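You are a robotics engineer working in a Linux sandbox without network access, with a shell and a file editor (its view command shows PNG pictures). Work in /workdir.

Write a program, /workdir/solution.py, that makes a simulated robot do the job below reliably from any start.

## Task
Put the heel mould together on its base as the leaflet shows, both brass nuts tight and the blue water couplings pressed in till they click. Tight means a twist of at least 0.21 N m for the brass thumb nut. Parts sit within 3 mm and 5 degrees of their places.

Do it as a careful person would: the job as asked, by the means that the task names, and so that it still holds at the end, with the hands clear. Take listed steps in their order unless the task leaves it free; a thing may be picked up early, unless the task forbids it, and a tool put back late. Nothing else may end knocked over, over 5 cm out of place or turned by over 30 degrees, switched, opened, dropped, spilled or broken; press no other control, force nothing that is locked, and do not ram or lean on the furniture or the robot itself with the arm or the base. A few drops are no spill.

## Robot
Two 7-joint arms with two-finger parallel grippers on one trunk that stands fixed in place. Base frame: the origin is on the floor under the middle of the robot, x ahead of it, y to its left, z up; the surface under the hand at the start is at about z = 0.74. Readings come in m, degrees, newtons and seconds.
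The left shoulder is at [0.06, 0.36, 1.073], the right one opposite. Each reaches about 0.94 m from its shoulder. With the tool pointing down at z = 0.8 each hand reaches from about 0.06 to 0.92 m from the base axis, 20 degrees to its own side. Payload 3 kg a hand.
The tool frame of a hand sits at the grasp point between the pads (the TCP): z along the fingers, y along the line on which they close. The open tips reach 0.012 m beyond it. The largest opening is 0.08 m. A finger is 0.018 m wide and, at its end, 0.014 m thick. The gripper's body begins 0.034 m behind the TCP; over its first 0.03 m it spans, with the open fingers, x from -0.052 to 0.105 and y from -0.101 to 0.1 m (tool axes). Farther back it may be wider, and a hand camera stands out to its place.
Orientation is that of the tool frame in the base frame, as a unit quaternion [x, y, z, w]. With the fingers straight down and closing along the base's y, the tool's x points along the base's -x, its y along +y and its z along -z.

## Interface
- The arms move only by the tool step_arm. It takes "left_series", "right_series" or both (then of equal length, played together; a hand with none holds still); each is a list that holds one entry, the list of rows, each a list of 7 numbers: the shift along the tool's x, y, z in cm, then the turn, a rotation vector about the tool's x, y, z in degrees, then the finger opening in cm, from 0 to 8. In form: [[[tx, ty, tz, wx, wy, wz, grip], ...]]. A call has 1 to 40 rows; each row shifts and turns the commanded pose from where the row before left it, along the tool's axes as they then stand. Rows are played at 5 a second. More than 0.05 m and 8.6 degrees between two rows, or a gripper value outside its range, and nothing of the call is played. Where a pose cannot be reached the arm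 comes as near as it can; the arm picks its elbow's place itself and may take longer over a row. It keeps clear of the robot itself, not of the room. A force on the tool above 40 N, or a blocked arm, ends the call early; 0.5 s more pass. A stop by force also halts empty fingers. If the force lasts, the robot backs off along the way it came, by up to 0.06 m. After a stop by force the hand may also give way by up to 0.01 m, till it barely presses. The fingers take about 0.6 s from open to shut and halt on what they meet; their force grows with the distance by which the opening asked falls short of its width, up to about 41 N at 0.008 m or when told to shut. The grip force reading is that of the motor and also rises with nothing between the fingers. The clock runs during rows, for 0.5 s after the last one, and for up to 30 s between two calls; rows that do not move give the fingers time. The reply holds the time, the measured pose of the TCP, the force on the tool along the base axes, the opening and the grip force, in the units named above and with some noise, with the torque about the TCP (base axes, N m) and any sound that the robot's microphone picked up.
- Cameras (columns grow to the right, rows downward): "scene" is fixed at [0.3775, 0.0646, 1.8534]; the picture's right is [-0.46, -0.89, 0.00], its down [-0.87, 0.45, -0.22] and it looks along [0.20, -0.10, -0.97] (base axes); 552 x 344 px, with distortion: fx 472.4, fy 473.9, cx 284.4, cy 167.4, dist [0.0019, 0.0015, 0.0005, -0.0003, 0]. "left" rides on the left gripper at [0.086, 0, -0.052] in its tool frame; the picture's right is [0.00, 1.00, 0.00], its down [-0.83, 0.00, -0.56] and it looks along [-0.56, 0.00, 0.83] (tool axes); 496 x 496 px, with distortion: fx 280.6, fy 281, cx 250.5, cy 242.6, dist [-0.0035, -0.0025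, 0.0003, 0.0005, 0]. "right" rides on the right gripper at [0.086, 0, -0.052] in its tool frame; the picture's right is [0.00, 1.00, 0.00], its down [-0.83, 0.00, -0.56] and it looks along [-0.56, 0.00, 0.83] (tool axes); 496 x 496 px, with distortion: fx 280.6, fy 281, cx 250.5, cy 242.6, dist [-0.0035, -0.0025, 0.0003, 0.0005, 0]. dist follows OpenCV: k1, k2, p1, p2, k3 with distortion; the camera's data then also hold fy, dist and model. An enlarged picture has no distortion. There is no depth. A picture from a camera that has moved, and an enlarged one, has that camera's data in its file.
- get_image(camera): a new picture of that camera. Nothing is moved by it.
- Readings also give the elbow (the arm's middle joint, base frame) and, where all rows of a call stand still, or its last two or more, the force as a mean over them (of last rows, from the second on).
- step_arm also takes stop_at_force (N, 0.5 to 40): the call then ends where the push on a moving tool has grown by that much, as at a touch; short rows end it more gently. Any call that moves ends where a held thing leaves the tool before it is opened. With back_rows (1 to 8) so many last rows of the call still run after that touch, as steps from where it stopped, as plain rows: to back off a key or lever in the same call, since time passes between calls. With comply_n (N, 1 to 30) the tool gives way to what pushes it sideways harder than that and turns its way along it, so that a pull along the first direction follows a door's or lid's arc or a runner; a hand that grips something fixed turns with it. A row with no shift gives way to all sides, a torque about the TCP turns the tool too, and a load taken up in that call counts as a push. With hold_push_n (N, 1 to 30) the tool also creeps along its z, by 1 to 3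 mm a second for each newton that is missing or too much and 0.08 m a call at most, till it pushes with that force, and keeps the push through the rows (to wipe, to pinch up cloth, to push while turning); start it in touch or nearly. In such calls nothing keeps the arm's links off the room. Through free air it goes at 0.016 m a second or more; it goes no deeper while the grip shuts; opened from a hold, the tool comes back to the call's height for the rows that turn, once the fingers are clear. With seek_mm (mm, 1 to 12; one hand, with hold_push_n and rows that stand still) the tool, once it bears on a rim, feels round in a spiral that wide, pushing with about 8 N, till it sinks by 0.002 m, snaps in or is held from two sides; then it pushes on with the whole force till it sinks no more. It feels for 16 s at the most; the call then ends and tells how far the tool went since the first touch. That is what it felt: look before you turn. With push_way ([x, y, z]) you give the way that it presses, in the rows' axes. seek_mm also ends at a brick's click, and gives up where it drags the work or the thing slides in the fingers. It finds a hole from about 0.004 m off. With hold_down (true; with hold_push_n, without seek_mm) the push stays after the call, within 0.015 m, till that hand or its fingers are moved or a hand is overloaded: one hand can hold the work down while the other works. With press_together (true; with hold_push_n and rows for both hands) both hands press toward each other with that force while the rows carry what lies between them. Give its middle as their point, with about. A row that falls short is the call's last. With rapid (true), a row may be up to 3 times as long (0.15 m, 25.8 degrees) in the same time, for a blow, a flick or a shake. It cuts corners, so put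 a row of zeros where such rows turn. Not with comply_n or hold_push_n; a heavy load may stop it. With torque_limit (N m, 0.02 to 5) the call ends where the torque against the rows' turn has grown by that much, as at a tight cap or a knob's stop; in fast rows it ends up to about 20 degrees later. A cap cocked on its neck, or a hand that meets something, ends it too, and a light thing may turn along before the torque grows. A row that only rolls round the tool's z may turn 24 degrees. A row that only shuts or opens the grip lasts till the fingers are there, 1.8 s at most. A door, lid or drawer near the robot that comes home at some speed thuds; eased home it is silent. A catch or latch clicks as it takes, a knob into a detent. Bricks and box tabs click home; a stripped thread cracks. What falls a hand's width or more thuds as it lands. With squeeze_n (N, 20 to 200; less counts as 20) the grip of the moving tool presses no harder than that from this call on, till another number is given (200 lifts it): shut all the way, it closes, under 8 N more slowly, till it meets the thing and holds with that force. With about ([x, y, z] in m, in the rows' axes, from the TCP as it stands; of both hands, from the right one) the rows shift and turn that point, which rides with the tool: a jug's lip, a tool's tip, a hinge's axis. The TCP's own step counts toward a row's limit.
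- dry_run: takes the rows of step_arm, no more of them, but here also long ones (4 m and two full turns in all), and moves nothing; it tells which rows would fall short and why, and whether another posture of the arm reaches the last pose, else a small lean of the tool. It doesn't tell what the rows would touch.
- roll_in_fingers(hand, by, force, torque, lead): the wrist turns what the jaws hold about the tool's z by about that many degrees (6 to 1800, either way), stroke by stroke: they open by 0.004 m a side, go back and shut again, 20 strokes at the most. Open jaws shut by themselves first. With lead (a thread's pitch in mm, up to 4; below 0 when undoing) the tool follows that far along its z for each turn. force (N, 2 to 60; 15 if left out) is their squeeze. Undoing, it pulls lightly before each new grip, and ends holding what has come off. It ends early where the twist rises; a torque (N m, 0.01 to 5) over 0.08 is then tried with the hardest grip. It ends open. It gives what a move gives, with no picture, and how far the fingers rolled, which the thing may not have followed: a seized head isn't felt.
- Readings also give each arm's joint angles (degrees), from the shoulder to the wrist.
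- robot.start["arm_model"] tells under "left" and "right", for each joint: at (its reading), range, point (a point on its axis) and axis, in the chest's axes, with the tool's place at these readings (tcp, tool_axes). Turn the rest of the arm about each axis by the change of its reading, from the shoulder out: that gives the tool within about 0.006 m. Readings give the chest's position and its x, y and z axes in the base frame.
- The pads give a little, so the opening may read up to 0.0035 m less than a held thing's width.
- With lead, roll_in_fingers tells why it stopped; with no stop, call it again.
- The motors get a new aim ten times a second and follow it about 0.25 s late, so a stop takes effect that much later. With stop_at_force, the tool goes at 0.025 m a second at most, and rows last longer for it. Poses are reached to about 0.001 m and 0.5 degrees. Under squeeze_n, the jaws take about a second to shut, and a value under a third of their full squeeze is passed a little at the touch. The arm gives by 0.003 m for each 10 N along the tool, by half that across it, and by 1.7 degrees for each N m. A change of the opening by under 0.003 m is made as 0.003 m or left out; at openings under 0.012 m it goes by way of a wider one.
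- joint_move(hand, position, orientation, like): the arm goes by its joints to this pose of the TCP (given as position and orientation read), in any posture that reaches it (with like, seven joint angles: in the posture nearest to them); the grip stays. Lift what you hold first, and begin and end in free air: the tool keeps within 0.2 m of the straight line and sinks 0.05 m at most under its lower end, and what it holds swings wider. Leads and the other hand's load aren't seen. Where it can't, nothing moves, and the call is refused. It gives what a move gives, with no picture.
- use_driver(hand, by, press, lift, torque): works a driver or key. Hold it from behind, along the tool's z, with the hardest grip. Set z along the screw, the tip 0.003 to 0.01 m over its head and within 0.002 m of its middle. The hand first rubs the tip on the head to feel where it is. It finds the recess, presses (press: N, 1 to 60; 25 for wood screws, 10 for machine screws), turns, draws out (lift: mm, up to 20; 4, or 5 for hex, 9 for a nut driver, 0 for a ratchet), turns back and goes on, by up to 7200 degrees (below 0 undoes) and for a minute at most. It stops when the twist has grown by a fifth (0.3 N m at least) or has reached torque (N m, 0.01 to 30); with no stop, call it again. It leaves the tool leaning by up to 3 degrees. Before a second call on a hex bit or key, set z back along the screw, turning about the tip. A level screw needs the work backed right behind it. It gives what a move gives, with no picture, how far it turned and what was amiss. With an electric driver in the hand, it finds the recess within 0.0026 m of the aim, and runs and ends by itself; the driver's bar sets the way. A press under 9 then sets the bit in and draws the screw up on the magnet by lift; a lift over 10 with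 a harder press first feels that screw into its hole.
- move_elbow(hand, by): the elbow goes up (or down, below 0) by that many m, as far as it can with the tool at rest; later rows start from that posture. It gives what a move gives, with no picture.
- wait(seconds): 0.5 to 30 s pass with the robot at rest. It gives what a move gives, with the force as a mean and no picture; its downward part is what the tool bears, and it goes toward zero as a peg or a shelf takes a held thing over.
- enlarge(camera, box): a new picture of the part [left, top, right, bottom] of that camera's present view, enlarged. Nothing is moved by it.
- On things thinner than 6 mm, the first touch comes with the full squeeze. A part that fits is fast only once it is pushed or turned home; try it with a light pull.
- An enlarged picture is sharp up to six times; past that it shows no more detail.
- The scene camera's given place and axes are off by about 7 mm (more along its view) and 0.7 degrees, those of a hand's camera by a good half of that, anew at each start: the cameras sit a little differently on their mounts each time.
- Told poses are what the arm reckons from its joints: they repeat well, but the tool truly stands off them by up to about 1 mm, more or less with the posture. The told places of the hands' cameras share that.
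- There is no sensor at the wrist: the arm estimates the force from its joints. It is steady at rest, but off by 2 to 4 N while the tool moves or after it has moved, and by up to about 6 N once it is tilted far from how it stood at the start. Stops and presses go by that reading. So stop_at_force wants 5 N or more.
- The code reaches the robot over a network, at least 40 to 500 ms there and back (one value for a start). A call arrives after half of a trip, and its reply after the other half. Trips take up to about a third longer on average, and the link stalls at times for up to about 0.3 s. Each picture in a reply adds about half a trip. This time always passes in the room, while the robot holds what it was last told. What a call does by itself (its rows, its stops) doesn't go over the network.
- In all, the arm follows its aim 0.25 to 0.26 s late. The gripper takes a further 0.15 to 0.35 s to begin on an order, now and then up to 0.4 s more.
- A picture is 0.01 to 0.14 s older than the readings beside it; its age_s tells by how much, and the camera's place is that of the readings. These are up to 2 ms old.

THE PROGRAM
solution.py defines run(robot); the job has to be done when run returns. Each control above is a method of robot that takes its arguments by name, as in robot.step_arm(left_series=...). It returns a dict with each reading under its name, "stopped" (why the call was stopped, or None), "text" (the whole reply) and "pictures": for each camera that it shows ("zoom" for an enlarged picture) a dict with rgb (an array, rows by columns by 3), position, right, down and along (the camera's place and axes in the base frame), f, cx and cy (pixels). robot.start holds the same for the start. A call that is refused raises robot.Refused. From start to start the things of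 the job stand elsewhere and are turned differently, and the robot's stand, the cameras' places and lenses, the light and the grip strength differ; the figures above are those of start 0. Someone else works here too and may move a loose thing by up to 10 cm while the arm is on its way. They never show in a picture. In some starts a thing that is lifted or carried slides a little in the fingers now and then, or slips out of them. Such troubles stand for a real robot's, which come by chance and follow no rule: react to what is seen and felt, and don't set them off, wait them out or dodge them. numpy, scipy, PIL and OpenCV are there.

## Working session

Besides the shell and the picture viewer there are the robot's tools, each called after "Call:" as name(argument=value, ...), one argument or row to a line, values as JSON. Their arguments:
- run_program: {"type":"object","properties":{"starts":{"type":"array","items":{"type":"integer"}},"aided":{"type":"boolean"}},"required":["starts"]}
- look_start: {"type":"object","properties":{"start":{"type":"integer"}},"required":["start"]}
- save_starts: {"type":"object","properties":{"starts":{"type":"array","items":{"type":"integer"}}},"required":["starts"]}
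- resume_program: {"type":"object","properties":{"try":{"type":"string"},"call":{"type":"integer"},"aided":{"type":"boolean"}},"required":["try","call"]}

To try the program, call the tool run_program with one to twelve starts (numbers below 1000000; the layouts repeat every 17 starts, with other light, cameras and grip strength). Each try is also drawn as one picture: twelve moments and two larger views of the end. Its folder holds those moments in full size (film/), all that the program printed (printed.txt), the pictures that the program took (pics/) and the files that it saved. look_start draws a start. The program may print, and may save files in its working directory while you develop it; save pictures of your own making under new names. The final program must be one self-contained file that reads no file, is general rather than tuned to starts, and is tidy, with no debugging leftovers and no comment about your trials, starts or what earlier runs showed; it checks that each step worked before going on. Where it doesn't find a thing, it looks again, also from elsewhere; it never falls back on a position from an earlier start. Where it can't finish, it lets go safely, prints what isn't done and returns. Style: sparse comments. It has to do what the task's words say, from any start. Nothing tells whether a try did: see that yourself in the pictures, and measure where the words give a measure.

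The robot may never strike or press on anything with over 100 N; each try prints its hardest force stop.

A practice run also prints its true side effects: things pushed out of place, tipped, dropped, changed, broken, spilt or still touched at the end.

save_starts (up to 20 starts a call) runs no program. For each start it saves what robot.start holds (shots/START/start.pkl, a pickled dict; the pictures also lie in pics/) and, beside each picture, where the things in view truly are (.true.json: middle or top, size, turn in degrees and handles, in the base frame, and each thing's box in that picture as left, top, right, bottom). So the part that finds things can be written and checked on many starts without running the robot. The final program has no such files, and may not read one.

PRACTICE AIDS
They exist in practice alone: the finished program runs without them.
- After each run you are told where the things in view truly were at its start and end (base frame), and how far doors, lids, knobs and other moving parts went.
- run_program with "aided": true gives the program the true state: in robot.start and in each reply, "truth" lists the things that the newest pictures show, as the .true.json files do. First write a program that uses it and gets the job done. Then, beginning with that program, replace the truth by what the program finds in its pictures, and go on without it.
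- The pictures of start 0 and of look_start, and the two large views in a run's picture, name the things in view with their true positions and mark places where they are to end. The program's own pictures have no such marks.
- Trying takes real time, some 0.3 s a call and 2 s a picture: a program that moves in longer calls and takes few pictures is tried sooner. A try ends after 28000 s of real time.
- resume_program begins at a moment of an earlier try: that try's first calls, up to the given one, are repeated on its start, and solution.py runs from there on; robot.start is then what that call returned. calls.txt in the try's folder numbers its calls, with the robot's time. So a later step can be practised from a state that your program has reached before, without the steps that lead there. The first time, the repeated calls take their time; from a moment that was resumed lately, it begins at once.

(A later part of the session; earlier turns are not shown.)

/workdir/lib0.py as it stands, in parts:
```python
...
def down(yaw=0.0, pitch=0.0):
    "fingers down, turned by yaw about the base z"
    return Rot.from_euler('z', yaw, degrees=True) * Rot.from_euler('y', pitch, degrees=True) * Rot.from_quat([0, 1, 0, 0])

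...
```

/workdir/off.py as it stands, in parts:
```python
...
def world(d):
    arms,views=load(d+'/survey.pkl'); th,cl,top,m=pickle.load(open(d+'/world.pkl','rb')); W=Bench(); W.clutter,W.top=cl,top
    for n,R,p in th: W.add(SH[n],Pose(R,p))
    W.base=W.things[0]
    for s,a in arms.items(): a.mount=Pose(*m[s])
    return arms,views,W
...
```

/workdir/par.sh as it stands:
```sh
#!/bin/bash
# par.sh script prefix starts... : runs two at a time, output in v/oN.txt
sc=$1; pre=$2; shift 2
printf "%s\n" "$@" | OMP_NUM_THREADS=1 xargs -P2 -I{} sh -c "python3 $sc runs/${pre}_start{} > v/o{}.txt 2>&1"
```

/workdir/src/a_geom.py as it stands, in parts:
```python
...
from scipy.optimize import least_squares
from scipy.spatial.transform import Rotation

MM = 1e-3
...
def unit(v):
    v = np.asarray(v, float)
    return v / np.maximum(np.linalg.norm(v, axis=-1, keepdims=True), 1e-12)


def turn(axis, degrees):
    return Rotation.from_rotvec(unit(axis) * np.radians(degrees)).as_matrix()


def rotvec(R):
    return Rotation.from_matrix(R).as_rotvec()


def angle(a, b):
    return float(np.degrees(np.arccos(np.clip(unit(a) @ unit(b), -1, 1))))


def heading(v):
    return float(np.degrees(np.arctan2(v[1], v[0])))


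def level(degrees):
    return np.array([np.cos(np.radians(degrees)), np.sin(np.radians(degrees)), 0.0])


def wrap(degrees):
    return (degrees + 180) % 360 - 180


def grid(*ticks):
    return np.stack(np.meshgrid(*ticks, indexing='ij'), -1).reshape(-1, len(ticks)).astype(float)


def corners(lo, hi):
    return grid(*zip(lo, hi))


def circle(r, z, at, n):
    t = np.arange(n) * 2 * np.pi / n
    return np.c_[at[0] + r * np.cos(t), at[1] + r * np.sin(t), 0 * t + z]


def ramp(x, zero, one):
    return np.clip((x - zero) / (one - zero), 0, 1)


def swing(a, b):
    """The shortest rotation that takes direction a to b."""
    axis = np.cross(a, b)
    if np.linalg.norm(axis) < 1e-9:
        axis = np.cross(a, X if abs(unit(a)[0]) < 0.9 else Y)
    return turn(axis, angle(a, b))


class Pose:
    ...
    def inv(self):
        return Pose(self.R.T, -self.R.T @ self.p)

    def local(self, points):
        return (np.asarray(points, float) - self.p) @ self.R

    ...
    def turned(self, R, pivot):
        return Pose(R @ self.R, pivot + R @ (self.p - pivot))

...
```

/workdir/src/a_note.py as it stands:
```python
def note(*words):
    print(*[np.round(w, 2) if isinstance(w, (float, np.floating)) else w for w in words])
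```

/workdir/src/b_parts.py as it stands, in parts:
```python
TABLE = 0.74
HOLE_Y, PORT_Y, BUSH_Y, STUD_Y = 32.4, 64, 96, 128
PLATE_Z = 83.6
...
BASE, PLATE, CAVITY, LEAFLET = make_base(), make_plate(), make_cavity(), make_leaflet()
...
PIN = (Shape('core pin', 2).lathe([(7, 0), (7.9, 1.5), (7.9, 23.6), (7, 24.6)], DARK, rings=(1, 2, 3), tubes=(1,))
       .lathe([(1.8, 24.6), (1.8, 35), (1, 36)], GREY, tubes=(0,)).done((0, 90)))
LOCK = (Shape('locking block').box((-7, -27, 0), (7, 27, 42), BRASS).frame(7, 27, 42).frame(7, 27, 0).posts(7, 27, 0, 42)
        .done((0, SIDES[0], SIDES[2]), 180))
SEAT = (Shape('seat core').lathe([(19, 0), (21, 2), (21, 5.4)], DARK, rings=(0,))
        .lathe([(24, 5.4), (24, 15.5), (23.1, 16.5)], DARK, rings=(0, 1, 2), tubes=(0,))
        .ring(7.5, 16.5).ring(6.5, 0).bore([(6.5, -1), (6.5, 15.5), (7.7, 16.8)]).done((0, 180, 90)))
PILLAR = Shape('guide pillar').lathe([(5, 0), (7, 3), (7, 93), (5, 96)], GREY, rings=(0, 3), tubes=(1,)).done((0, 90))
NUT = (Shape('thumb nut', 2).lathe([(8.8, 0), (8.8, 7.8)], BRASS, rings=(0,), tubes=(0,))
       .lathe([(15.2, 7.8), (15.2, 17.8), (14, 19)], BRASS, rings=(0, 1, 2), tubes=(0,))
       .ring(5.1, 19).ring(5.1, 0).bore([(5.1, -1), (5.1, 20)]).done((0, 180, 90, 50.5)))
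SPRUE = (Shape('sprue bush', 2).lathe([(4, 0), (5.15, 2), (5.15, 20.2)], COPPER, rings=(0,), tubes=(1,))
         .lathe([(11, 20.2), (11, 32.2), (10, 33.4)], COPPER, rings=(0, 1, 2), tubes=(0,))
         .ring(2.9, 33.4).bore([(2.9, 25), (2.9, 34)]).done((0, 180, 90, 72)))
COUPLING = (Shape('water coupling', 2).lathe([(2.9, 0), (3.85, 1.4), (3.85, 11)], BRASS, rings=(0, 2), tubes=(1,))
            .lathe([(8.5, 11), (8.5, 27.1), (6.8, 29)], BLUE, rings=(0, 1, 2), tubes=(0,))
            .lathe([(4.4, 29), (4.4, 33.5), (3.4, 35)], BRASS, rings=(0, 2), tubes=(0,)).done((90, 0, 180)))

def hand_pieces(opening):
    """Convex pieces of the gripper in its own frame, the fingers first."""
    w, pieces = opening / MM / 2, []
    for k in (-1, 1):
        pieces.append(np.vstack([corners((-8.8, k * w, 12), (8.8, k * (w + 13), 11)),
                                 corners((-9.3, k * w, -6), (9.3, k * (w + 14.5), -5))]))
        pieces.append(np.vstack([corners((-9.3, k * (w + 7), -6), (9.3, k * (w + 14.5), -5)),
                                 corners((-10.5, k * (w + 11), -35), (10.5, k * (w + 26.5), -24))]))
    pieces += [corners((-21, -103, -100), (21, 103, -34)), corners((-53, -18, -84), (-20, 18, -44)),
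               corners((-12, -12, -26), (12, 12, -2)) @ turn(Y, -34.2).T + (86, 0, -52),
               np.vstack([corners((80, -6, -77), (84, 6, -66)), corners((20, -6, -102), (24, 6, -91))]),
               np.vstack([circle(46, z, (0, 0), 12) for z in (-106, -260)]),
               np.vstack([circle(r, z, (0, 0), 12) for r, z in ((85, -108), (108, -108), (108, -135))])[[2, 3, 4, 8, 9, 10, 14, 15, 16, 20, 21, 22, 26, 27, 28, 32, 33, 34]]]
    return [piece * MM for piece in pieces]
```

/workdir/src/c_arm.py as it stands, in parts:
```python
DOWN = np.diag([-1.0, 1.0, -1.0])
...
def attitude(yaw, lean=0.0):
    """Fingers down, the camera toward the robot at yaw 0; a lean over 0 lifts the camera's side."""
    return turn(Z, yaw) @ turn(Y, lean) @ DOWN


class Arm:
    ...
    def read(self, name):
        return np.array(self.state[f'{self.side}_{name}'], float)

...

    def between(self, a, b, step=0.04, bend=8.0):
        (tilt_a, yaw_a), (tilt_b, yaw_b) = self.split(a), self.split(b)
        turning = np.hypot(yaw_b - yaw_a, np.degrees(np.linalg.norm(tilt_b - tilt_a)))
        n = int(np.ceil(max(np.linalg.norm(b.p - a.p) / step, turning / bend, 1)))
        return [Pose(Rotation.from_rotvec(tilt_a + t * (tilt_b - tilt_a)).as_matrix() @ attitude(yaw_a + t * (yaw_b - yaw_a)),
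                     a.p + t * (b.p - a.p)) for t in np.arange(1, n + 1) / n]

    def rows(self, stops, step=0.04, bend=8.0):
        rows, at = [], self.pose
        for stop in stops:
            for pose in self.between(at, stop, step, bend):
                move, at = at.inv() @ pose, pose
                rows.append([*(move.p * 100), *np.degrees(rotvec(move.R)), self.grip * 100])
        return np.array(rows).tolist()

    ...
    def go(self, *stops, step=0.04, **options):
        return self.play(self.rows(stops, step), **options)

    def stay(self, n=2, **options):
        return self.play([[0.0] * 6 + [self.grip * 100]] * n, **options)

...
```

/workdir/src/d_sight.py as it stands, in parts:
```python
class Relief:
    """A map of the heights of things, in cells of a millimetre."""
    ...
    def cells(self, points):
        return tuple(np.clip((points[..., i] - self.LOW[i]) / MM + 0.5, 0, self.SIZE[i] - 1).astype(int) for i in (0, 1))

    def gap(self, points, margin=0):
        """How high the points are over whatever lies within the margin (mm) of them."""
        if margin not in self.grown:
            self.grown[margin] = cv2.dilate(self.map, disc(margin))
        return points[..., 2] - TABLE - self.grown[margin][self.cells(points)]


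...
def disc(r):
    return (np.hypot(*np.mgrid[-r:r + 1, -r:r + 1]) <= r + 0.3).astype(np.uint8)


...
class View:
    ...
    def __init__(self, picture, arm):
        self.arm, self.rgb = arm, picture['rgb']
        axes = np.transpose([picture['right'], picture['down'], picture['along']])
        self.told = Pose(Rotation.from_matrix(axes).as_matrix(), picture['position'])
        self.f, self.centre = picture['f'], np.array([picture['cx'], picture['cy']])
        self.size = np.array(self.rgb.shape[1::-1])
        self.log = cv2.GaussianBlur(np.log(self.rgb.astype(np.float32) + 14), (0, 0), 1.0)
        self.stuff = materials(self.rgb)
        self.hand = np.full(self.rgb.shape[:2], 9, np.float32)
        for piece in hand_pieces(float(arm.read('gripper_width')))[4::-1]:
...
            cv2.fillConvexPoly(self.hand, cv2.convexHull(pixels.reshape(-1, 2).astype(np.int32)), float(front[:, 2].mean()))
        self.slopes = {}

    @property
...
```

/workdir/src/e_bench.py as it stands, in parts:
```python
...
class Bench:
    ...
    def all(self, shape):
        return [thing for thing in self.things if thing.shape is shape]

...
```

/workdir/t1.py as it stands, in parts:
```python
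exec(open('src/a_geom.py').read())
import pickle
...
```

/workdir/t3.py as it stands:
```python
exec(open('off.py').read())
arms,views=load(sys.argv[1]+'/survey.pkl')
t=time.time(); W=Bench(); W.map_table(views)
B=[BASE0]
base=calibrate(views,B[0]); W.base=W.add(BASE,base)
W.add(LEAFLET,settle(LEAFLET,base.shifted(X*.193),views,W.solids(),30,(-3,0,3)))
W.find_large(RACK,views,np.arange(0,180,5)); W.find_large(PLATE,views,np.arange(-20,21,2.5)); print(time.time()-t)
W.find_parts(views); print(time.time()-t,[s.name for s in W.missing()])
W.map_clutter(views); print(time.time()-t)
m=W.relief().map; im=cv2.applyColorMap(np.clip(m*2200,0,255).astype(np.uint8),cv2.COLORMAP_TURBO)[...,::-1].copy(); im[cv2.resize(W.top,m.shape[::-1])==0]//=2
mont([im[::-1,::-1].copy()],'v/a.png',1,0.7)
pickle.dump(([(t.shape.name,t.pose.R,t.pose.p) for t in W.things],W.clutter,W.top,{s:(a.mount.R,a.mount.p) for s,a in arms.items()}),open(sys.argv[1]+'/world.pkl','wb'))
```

```bash
cd /workdir
python3 - <<'E'
s=open('src/b_parts.py').read()
a=s.index('def hand_pieces')
s=s[:a]+'''def hand_pieces(opening):
    """Convex pieces of the gripper in its own frame: four of the fingers, then body, sensor box, camera and wrist."""
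    w, pieces = opening / MM / 2, []
    for k in (-1, 1):
        knuckle = corners((-9.3, k * (w + 6), -6), (9.3, k * (w + 14.5), -5))
        pieces.append(np.vstack([knuckle, corners((-8.8, k * w, -5.5), (8.8, k * (w + 13), 12))]))
        pieces.append(np.vstack([knuckle, corners((-10.5, k * (w + 11), -35), (10.5, k * (w + 26.5), -24))]))
    pieces += [corners((-22, -104, -100), (22, 104, -32.5)), corners((-54, -19.5, -85), (-20, 19.5, -42.5)),
               corners((-13, -13, -27), (13, 13, -1)) @ turn(Y, -34.2).T + (86, 0, -52),
               np.vstack([corners((80, -7, -77), (84, 7, -64)), corners((20, -7, -102), (24, 7, -89))]),
               corners((-35, -112, -140), (35, 112, -100)),
               np.vstack([circle(52, z, (0, 0), 12) for z in (-102, -260)])]
    return [piece * MM for piece in pieces]


class Slot:
    """A part's place on its host. entry: the height over it from which the part is guided; aside: how far outward it comes down."""

    def __init__(self, shape, host, y, z, entry, yaw=0, aside=0):
        self.shape, self.host, self.entry = shape, host, entry * MM
        self.local, self.aside = Pose(turn(Z, yaw), (0, y * MM, z * MM)), np.sign(y) * aside * MM * Y
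        self.name = shape.name if y == 0 else f'{shape.name} at {y:+.0f} mm'


def make_slots():
    def pair(shape, host, y, z, entry, yaw=0, aside=0):
        return [Slot(shape, host, k * y, z, entry, k * yaw, aside) for k in (1, -1)]
    return [pair(PIN, BASE, HOLE_Y, 6, 14),
            pair(CAVITY, BASE, HOLE_Y - 14.5, 20, 22, 90), pair(CAVITY, BASE, HOLE_Y + 14.5, 20, 52, -90, 2),
            pair(LOCK, BASE, 68.8, 20, 52, 90, 2), pair(SEAT, BASE, HOLE_Y, 66.6, 5.4), pair(PILLAR, BASE, BUSH_Y, 6, 26.5),
            [Slot(PLATE, BASE, 0, PLATE_Z, 28)], pair(NUT, PLATE, STUD_Y, 12, 16),
            pair(SPRUE, PLATE, HOLE_Y, -8.2, 20.2), pair(COUPLING, PLATE, PORT_Y, 5, 11)]


STEPS = make_slots()
'''
open('src/b_parts.py','w').write(s)

s=open('src/a_geom.py').read()
s=s.replace("from scipy.spatial.transform","from scipy.spatial import ConvexHull\nfrom scipy.spatial.transform")
s+='''
    def copies(self, pose):
        """The poses in which it looks the same."""
        return [pose @ Pose(turn(Z, degrees)) for degrees in range(0, 360, self.period or 15)]

    def nearest(self, pose, like):
        """Of those, the one closest to another."""
        if not self.period:
            return Pose(swing(like.R[:, 2], pose.R[:, 2]) @ like.R, pose.p)
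        return max(self.copies(pose), key=lambda copy: np.trace(copy.R.T @ like.R))

    def apart(self, a, b):
        """How far two poses differ, in mm and degrees."""
        a = self.nearest(a, b)
        return np.linalg.norm(a(self.middle) - b(self.middle)) / MM, np.degrees(np.linalg.norm(rotvec(a.R @ b.R.T)))
'''
open('src/a_geom.py','w').write(s)

s=open('src/d_sight.py').read()
s=s.replace('''    def gap(self, points, margin=0):
        """How high the points are over whatever lies within the margin (mm) of them."""
        if margin not in self.grown:
            self.grown[margin] = cv2.dilate(self.map, disc(margin))
        return points[..., 2] - TABLE - self.grown[margin][self.cells(points)]''','''    def gap(self, points, margin=0):
        """How high the points are over whatever lies within the margin (mm) of them."""
        if margin not in self.grown:
            self.grown[margin] = cv2.dilate(self.map, disc(margin) if margin < 8 else np.ones((2 * margin + 1,) * 2, np.uint8))
        return points[..., 2] - TABLE - self.grown[margin][self.cells(points)]''')
s=s.replace('''        for piece in hand_pieces(float(arm.read('gripper_width')))[4::-1]:''','''        for piece in hand_pieces(float(arm.read('gripper_width')))[:5]:''')
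s=s.replace('''            front = np.maximum((arm.lens @ arm.mount).local(piece), (-9, -9, 0.02))
            pixels = self.centre + self.f * (front[:, None, :2] + corners((-2, -2), (2, 2)) * MM) / front[:, None, 2:]
            cv2.fillConvexPoly(self.hand, cv2.convexHull(pixels.reshape(-1, 2).astype(np.int32)), float(front[:, 2].mean()))
        self.slopes = {}
''','''            self.cover((arm.lens @ arm.mount).local(piece))
        self.slopes = {}

    def cover(self, piece):
        """Notes that a convex piece, given in the camera's frame, hides what lies behind it."""
        front = np.maximum(piece, (-9, -9, 0.02))
        pixels = self.centre + self.f * (front[:, None, :2] + corners((-1.5, -1.5), (1.5, 1.5)) * MM) / front[:, None, 2:]
        hull = cv2.convexHull(pixels.reshape(-1, 2).astype(np.int32))
        self.hand = np.minimum(self.hand, cv2.fillConvexPoly(np.full_like(self.hand, 9), hull, float(front[:, 2].mean())))
''')
open('src/d_sight.py','w').write(s)

s=open('src/c_arm.py').read()
s=s.replace('''    def between(self''','''    def posture(self, R, p):
        """For many tool poses: how awkward each is (inf if out of reach), and points along the forearm."""
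        z = R[..., 2]
        wrist = flange = p - 0.207 * z - self.shoulder
        for _ in range(5):
            span = np.linalg.norm(wrist, axis=1, keepdims=True)
            out = wrist / span
            up = unit(Z - out * out[:, 2:])
            drop = np.arccos(np.clip((0.3928 ** 2 + span ** 2 - 0.3266 ** 2) / (2 * 0.3928 * span), -1, 1)) + np.radians(12.1)
            forearm = out * np.cos(drop) - up * np.sin(drop)
            back = unit(z * (forearm * z).sum(1, keepdims=True) - forearm)
            wrist = flange + 0.088 * back
        span = np.linalg.norm(wrist, axis=1)
        bend = np.degrees(np.arccos(np.clip((forearm * z).sum(1), -1, 1)))
        roll = np.degrees(np.arctan2((R[..., 1] * back).sum(1), (R[..., 0] * back).sum(1)))
        roll = np.abs(wrap(roll - self.rolls.mean())) - np.ptp(self.rolls) / 2
        near = np.linalg.norm((p - self.shoulder)[:, :2], axis=1)
        cost = 1.5 * ramp(span, 0.68, 0.716) + ramp(bend, 30, 12) + ramp(roll, -35, -8) + ramp(near, 0.42, 0.3) + \\
            2 * ramp(-p[:, 1] * np.sign(self.shoulder[1]), 0, 0.3)
        cost[(span > 0.716) | (bend < 12) | (bend > 150) | (roll > -8) | (near < 0.3)] = np.inf
        return cost, self.shoulder + wrist[:, None] - forearm[:, None] * np.array([0, 0.06, 0.12, 0.2])[:, None]

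    def between(self''')
s=s.replace('''    def stay(self''','''    def can(self, *stops):
        """Whether the robot says that it reaches all of these in turn."""
        try:
            reply = self.robot.dry_run(**{self.side + '_series': [self.rows(stops, 0.25, 40)]})
        except self.robot.Refused:
            return False
        if 'fall short' in reply['text']:
            note('  dry', reply['text'][:200])
        return 'fall short' not in reply['text']

    def stay(self''')
open('src/c_arm.py','w').write(s)
E
cat > src/f_plan.py <<'E'


PAD = np.array([0, 0, 3.3 * MM])
LEANS = (0, *(k * lean for lean in (5, 10, 15, 20, 25, 30, 35, 40, 45, 50) for k in (1, -1)))
Grasp = collections.namedtuple('Grasp', 'cost arm pose width')
Move = collections.namedtuple('Move', 'cost thing grasp goal')


def hand_cloud():
    """Points on the shut gripper, the corners first; and for each, which way it moves as the fingers open."""
    tips, rest = [], []
    for i, piece in enumerate(hand_pieces(0)):
        pitch, side = (2.5 if i in (0, 2) else 4 if i < 8 else 10) * MM, (-1, -1, 1, 1, 0)[min(i, 4)]
        hull, points = ConvexHull(piece), []
        for triangle in piece[hull.simplices[hull.equations[:, 2] > -0.5]]:
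            n = int(np.linalg.norm(triangle - np.roll(triangle, 1, 0), axis=1).max() / pitch * 1.5) + 1
            points.append(np.array([(a, b, n - a - b) for a in range(n + 1) for b in range(n + 1 - a)]) / n @ triangle)
        points = np.vstack(points)
        points = points[np.unique(np.round(points / pitch), axis=0, return_index=True)[1]]
        tips.append(np.c_[piece, np.full(len(piece), side)][hull.vertices])
        rest.append(np.c_[points, np.full(len(points), side)])
    cloud = np.vstack([*tips, np.random.default_rng(0).permutation(np.vstack(rest))]).astype(np.float32)
    return cloud[:, :3], cloud[:, 3]


CLOUD, CLOUD_SIDE = hand_cloud()


def stacked(poses):
    return np.array([pose.R for pose in poses]), np.array([pose.p for pose in poses])


def hand_points(R, p, opening, part=slice(None)):
    points = CLOUD[part] + np.outer(CLOUD_SIDE[part], Y).astype(np.float32) * np.float32(opening / 2)
    return points @ np.swapaxes(R, -1, -2).astype(np.float32) + p[..., None, :].astype(np.float32)


def tightness(arm, R, p, openings, relief, own=None):
    """For many tool poses, each to be come to from above: how awkward and tight it is, inf where it does not go."""
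    cost, forearm = arm.posture(R, p)
    cost[(relief.gap(forearm, 45) < 0.06).any(1)] = np.inf
    for part, chunk in ((slice(0, 260), 4000), (slice(None), 200)):
        alive = np.flatnonzero(cost < np.inf)
        for i in np.array_split(alive, len(alive) // chunk + 1):
            points = hand_points(R[i], p[i], openings[0], part)
            for opening in openings[1:]:
                fingers = np.flatnonzero(CLOUD_SIDE[part])
                points = np.concatenate([points, hand_points(R[i], p[i], opening, fingers)], 1)
            for margin, price in ((1, np.inf), (3, 1.2), (6, 0.4))[:1 if part.stop else 3]:
                cost[i[relief.gap(points, margin).min(1, initial=1) < 1.4 * MM]] += price
            if own is not None:
                body = np.flatnonzero(CLOUD_SIDE[part] == 0)
                cost[i[own.gap(points[:, body], 2).min(1, initial=1) < 1.4 * MM]] = np.inf
    return cost


def squared(shape, pose):
    """The pose put into the way of resting that it is close to, if there is one."""
    rest = min(shape.rests, key=lambda R: tilt_from(shape, pose.R, R))
    if tilt_from(shape, pose.R, rest) > 8 or not shape.period and 8 < angle(pose.R[:, 2], Z) < 172:
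        return pose
    return pose.turned(swing(pose.R @ rest[2] if shape.period else pose.R[:, 2] * np.sign(pose.R[2, 2]), Z), pose(shape.middle))


def tilt_from(shape, R, rest):
    if not shape.period:
        return abs(angle(R[:, 2], Z) - angle(rest[:, 2], Z))
    return min(angle(copy.R[2], rest[2]) for copy in shape.copies(Pose(R)))


def holds(shape, pose):
    """Tool poses in which the pads bear well on the part, by the width that they close on."""
    found, skin, normals = collections.defaultdict(list), pose(shape.skin), shape.normals @ pose.R.T
    if shape.period:
        ways = [k * axis for axis in pose.R.T for k in (1, -1) if abs(axis[2]) < 0.25]
    elif abs(pose.R[2, 2]) > 0.98:
        ways = [level(degrees) for degrees in range(0, 360, 15)]
    else:
        ways = [k * way for way in (np.cross(Z, pose.R[:, 2]), pose.R[:, 2]) for k in (1, -1) if abs(unit(way)[2]) < 0.15]
    for way in map(unit, ways):
        yaw, along = heading(way) - 90, skin @ way
        width, frame = np.ptp(along), Pose(turn(Z, yaw), pose(shape.middle))
        faces = [frame.local(skin[(k * along > (k * along).max() - 0.8 * MM) & (k * normals @ way > 0.96)]) for k in (1, -1)]
        if width > 0.062 or not min(map(len, faces)):
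            continue
        lo, hi = np.vstack(faces).min(0), np.vstack(faces).max(0)
        stride = 4 * MM if hi[0] - lo[0] > 0.03 else 3 * MM
        reach = 0 if shape is PLATE else int(max(hi[0], -lo[0]) / stride + 1.2)
        heights = np.arange(hi[2] + 6 * MM, max(lo[2] - 4 * MM, hi[2] - 0.04), -2 * MM)
        middle = (along.max() + along.min()) / 2 - frame.p @ way
        pads = grid(np.arange(-reach, reach + 1) * stride, [middle], heights)
        for lean in LEANS:
            R = attitude(0, lean)
            borne = np.min([(np.abs((face - pads[:, None]) @ R)[..., ::2] < 8 * MM).all(2).sum(1) for face in faces], 0)
            share = borne / np.clip(min(map(len, faces)), 1, (14 / shape.pitch) ** 2 if shape.period else 0.016 / max(hi - lo) * min(map(len, faces)))
            cost = 1.5 * (1 - np.minimum(share, 1)) + (lean / 28) ** 2 + np.minimum(np.abs(pads[:, 0]) / 0.008, 1.5)
            keep = share > 0.42
            found[round(width, 3)].append((np.tile(frame.R @ R, (keep.sum(), 1, 1)), frame(pads[keep] - R @ PAD), cost[keep]))
    return {width: [np.concatenate(column) for column in zip(*groups)] for width, groups in found.items()}


class Planner:
    def __init__(self, bench, arms):
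        self.bench, self.arms = bench, arms

    def grasps(self, thing, suits=None, without=()):
        """The ways to take a thing, the best first. suits sifts them by the thing's attitude in the hand."""
        relief, own, found = self.bench.relief(thing, *without), Relief([thing]), []
        for width, (R, p, cost) in holds(thing.shape, squared(thing.shape, thing.pose)).items():
            if suits is not None:
                keep = suits(np.swapaxes(R, 1, 2) @ squared(thing.shape, thing.pose).R)
                R, p, cost = R[keep], p[keep], cost[keep]
            for arm in self.arms if len(R) else ():
                total = cost + tightness(arm, R, p, (width + 7 * MM, width), relief, own)
                found += [Grasp(total[i], arm, Pose(R[i], p[i]), width) for i in np.flatnonzero(total < np.inf)]
        return sorted(found, key=lambda grasp: grasp.cost)

    def goal(self, slot):
        return self.bench.all(slot.host)[0].pose @ slot.local

    def arrivals(self, arm, shape, held, width, slot, relief):
        """The poses of the part in its place, with how tight each is for the hand that holds it so."""
        goals = shape.copies(self.goal(slot))
        R, p = stacked([goal @ held.inv() for goal in goals])
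        cost = tightness(arm, R, p, (width + 5 * MM, width), relief) + 0.5 * ramp(R[:, 0, 0], -1, 1)
        return sorted(((c, goal) for c, goal in zip(cost, goals) if c < np.inf), key=lambda pair: pair[0])

    def into(self, thing, slots):
        """Moves that take a thing straight to one of the slots, the best first."""
        shape, relief, pose = thing.shape, self.bench.relief(thing), squared(thing.shape, thing.pose)
        most = np.cos(np.radians(1 if shape is NUT else 51))
        known, moves = {}, []
        for grasp in self.grasps(thing, lambda held: (-held[:, 2, 2] > most) & (np.abs(held[:, 1, 2]) < 0.1)):
            if len(moves) > 40 and grasp.cost > min(move.cost for move, _ in moves) + 0.5:
                break
            held = grasp.pose.inv() @ pose
            if not shape.period:
                held = Pose(swing(Z, held.R[:, 2]) if held.R[2, 2] > -0.999 else DOWN, held.p)
            if shape is NUT and np.linalg.norm(held.p[:2]) > MM:
                continue
            for slot in slots:
                key = (grasp.arm, slot, *np.round(np.r_[held.R[:, 0], held.R[:, 2]], 2), *np.round(held.p, 4))
                if key not in known:
                    known[key] = self.arrivals(grasp.arm, shape, held, grasp.width, slot, relief)[:2]
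                spin = held.inv() @ grasp.pose.inv() @ pose
                moves += [(Move(grasp.cost + cost, thing, grasp, goal @ spin), slot) for cost, goal in known[key]]
        return sorted(moves, key=lambda pair: pair[0].cost)
E
cat > t5.py <<'E'
exec(open('off.py').read())
arms,v,W=world(sys.argv[1]); P=Planner(W,list(arms.values())); print(len(CLOUD))
def desc(T):
    z=T.R[:,2]; yaw=heading(T.R[:,1])-90; return f'yaw {wrap(yaw):.0f} lean {np.degrees(np.arcsin(T.R[2,0])):.0f} z {(T.p[2]-TABLE)*1e3:.0f}'
W.all(PLATE)[0].pose=Pose(np.eye(3),W.base.pose.p+(-.33,0,0))
for step in STEPS:
    todo=list(step)
    while todo:
        t0=time.time(); loose=[t for t in W.all(step[0].shape) if t.slot is None]
        M=[m for t in loose for m in P.into(t,todo)[:1]]
        if not M:
            if not loose: break
            th=loose[0]; slot=todo[0]; print('NO DIRECT',slot.name,th.middle.round(3),len(P.grasps(th)),round(time.time()-t0,1))
        else:
            m,slot=min(M,key=lambda m:m[0].cost); th=m.thing; g=m.grasp
            print(slot.name,th.middle.round(3)[:2],g.arm.side,round(g.cost,1),round(m.cost,1),desc(g.pose),'>',desc(m.goal@(g.pose.inv()@squared(th.shape,th.pose)).inv()),round(time.time()-t0,1))
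        th.pose,th.slot=P.goal(slot),slot; todo.remove(slot)
E
python3 t5.py runs/012_start34
```

```text
6913
NO DIRECT core pin at +32 mm [0.53  0.297 0.758] 3362 10.3
NO DIRECT core pin at -32 mm [ 0.718 -0.061  0.758] 4600 7.0
cavity block at -18 mm [0.607 0.206] left 0.0 0.4 yaw -66 lean 5 z 50 > yaw -90 lean 5 z 70 21.9
cavity block at +18 mm [ 0.551 -0.225] right 0.1 0.5 yaw 144 lean -10 z 34 > yaw 90 lean -10 z 54 17.7
cavity block at -47 mm [0.441 0.255] left 0.9 1.4 yaw -45 lean 15 z 52 > yaw -90 lean 15 z 72 13.9
NO DIRECT cavity block at +47 mm [ 0.5   -0.32   0.766] 2584 5.7
locking block at +69 mm [0.701 0.086] left 2.4 2.7 yaw 149 lean 0 z 42 > yaw -90 lean -0 z 62 10.8
NO DIRECT locking block at -69 mm [ 0.702 -0.193  0.761] 4659 8.8
seat core at -32 mm [ 0.527 -0.121] right 0.1 0.1 yaw 0 lean 10 z 24 > yaw 0 lean 10 z 90 13.6
seat core at +32 mm [ 0.466 -0.204] right 0.3 0.6 yaw -15 lean 15 z 23 > yaw -45 lean 15 z 90 9.0
guide pillar at +96 mm [0.761 0.305] left 0.0 0.1 yaw -90 lean 0 z 89 > yaw -60 lean -0 z 91 28.0
guide pillar at -96 mm [ 0.766 -0.275] right 0.0 0.1 yaw -75 lean 0 z 88 > yaw 60 lean 0 z 91 11.5
cover plate [0.305 0.005] left 1.1 1.3 yaw -90 lean 10 z 15 > yaw -90 lean 10 z 99 0.1
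thumb nut at +128 mm [ 0.432 -0.034] left 0.7 0.7 yaw -90 lean 0 z 22 > yaw 0 lean -0 z 118 1.4
thumb nut at -128 mm [0.418 0.126] right 0.9 0.9 yaw 75 lean 0 z 22 > yaw 0 lean -0 z 118 0.4
sprue bush at -32 mm [ 0.804 -0.337] right 0.0 0.2 yaw 30 lean 5 z 34 > yaw -60 lean 5 z 110 6.4
sprue bush at +32 mm [0.545 0.106] left 0.4 0.5 yaw 0 lean 5 z 34 > yaw 45 lean 5 z 110 3.3
NO DIRECT water coupling at +64 mm [0.508 0.162 0.749] 830 0.6
NO DIRECT water coupling at -64 mm [ 0.736 -0.31   0.748] 63 0.2
```

```bash
cd /workdir && ls -la . src && wc -l src/*
```

```text
.:
total 916
drwxr-xr-x  8 agent agent   4096 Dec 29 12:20 .
drwxr-xr-x 22 root  root    4096 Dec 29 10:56 ..
-rwxr-xr-x  1 agent agent     50 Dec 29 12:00 build.sh
-rw-r--r--  1 agent agent    228 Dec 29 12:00 dev.py
-rw-r--r--  1 agent agent   1476 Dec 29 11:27 e1.py
-rw-r--r--  1 agent agent   1120 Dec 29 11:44 e2.py
-rw-r--r--  1 agent agent    815 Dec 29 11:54 e3.py
-rw-r--r--  1 agent agent    148 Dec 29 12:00 e4.py
-rw-r--r--  1 agent agent   2981 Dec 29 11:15 lib0.py
-rw-r--r--  1 agent agent    832 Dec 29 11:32 m1.py
-rw-r--r--  1 agent agent    673 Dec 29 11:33 m2.pkl
-rw-r--r--  1 agent agent    544 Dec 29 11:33 m2.py
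-rw-r--r--  1 agent agent   4117 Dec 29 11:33 m3.py
-rw-r--r--  1 agent agent   1686 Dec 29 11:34 m4.py
-rw-r--r--  1 agent agent   2098 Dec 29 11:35 m5.py
-rw-r--r--  1 agent agent   3390 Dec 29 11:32 meas.py
-rwxr-xr-x  1 agent agent     44 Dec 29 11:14 mk.sh
-rw-r--r--  1 agent agent    771 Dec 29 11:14 mont.py
-rw-r--r--  1 agent agent   1988 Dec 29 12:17 off.py
-rw-r--r--  1 agent agent   1250 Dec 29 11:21 ortho.py
-rwxr-xr-x  1 agent agent    220 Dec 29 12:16 par.sh
drwxr-xr-x  2 agent agent   4096 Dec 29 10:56 pics
-rw-r--r--  1 agent agent    239 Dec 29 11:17 rot.py
drwxr-xr-x 32 agent agent   4096 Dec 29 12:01 runs
drwxr-xr-x 25 agent agent   4096 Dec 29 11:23 shots
-rw-r--r--  1 agent agent  45753 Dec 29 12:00 solution.py
drwxr-xr-x  2 agent agent   4096 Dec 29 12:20 src
drwxr-xr-x  3 agent agent   4096 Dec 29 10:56 start0
-rw-r--r--  1 agent agent   1078 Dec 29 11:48 t1.py
-rw-r--r--  1 agent agent   1075 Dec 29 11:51 t2.py
-rw-r--r--  1 agent agent    863 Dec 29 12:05 t3.py
-rw-r--r--  1 agent agent    286 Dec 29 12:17 t4.py
-rw-r--r--  1 agent agent   1042 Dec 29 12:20 t5.py
-rw-r--r--  1 agent agent 740793 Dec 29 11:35 tmp.pkl
drwxr-xr-x  2 agent agent   4096 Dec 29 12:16 v

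src:
total 84
drwxr-xr-x 2 agent agent  4096 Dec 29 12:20 .
drwxr-xr-x 8 agent agent  4096 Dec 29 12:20 ..
-rw-r--r-- 1 agent agent  8890 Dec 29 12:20 a_geom.py
-rw-r--r-- 1 agent agent   110 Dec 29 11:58 a_note.py
-rw-r--r-- 1 agent agent  6756 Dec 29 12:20 b_parts.py
-rw-r--r-- 1 agent agent  5857 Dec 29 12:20 c_arm.py
-rw-r--r-- 1 agent agent 11474 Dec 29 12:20 d_sight.py
-rw-r--r-- 1 agent agent 15083 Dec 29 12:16 e_bench.py
-rw-r--r-- 1 agent agent  8327 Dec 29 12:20 f_plan.py
-rw-r--r-- 1 agent agent  1711 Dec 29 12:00 h_job.py
  226 src/a_geom.py
    4 src/a_note.py
  114 src/b_parts.py
  125 src/c_arm.py
  206 src/d_sight.py
  273 src/e_bench.py
  147 src/f_plan.py
   36 src/h_job.py
 1131 total
```

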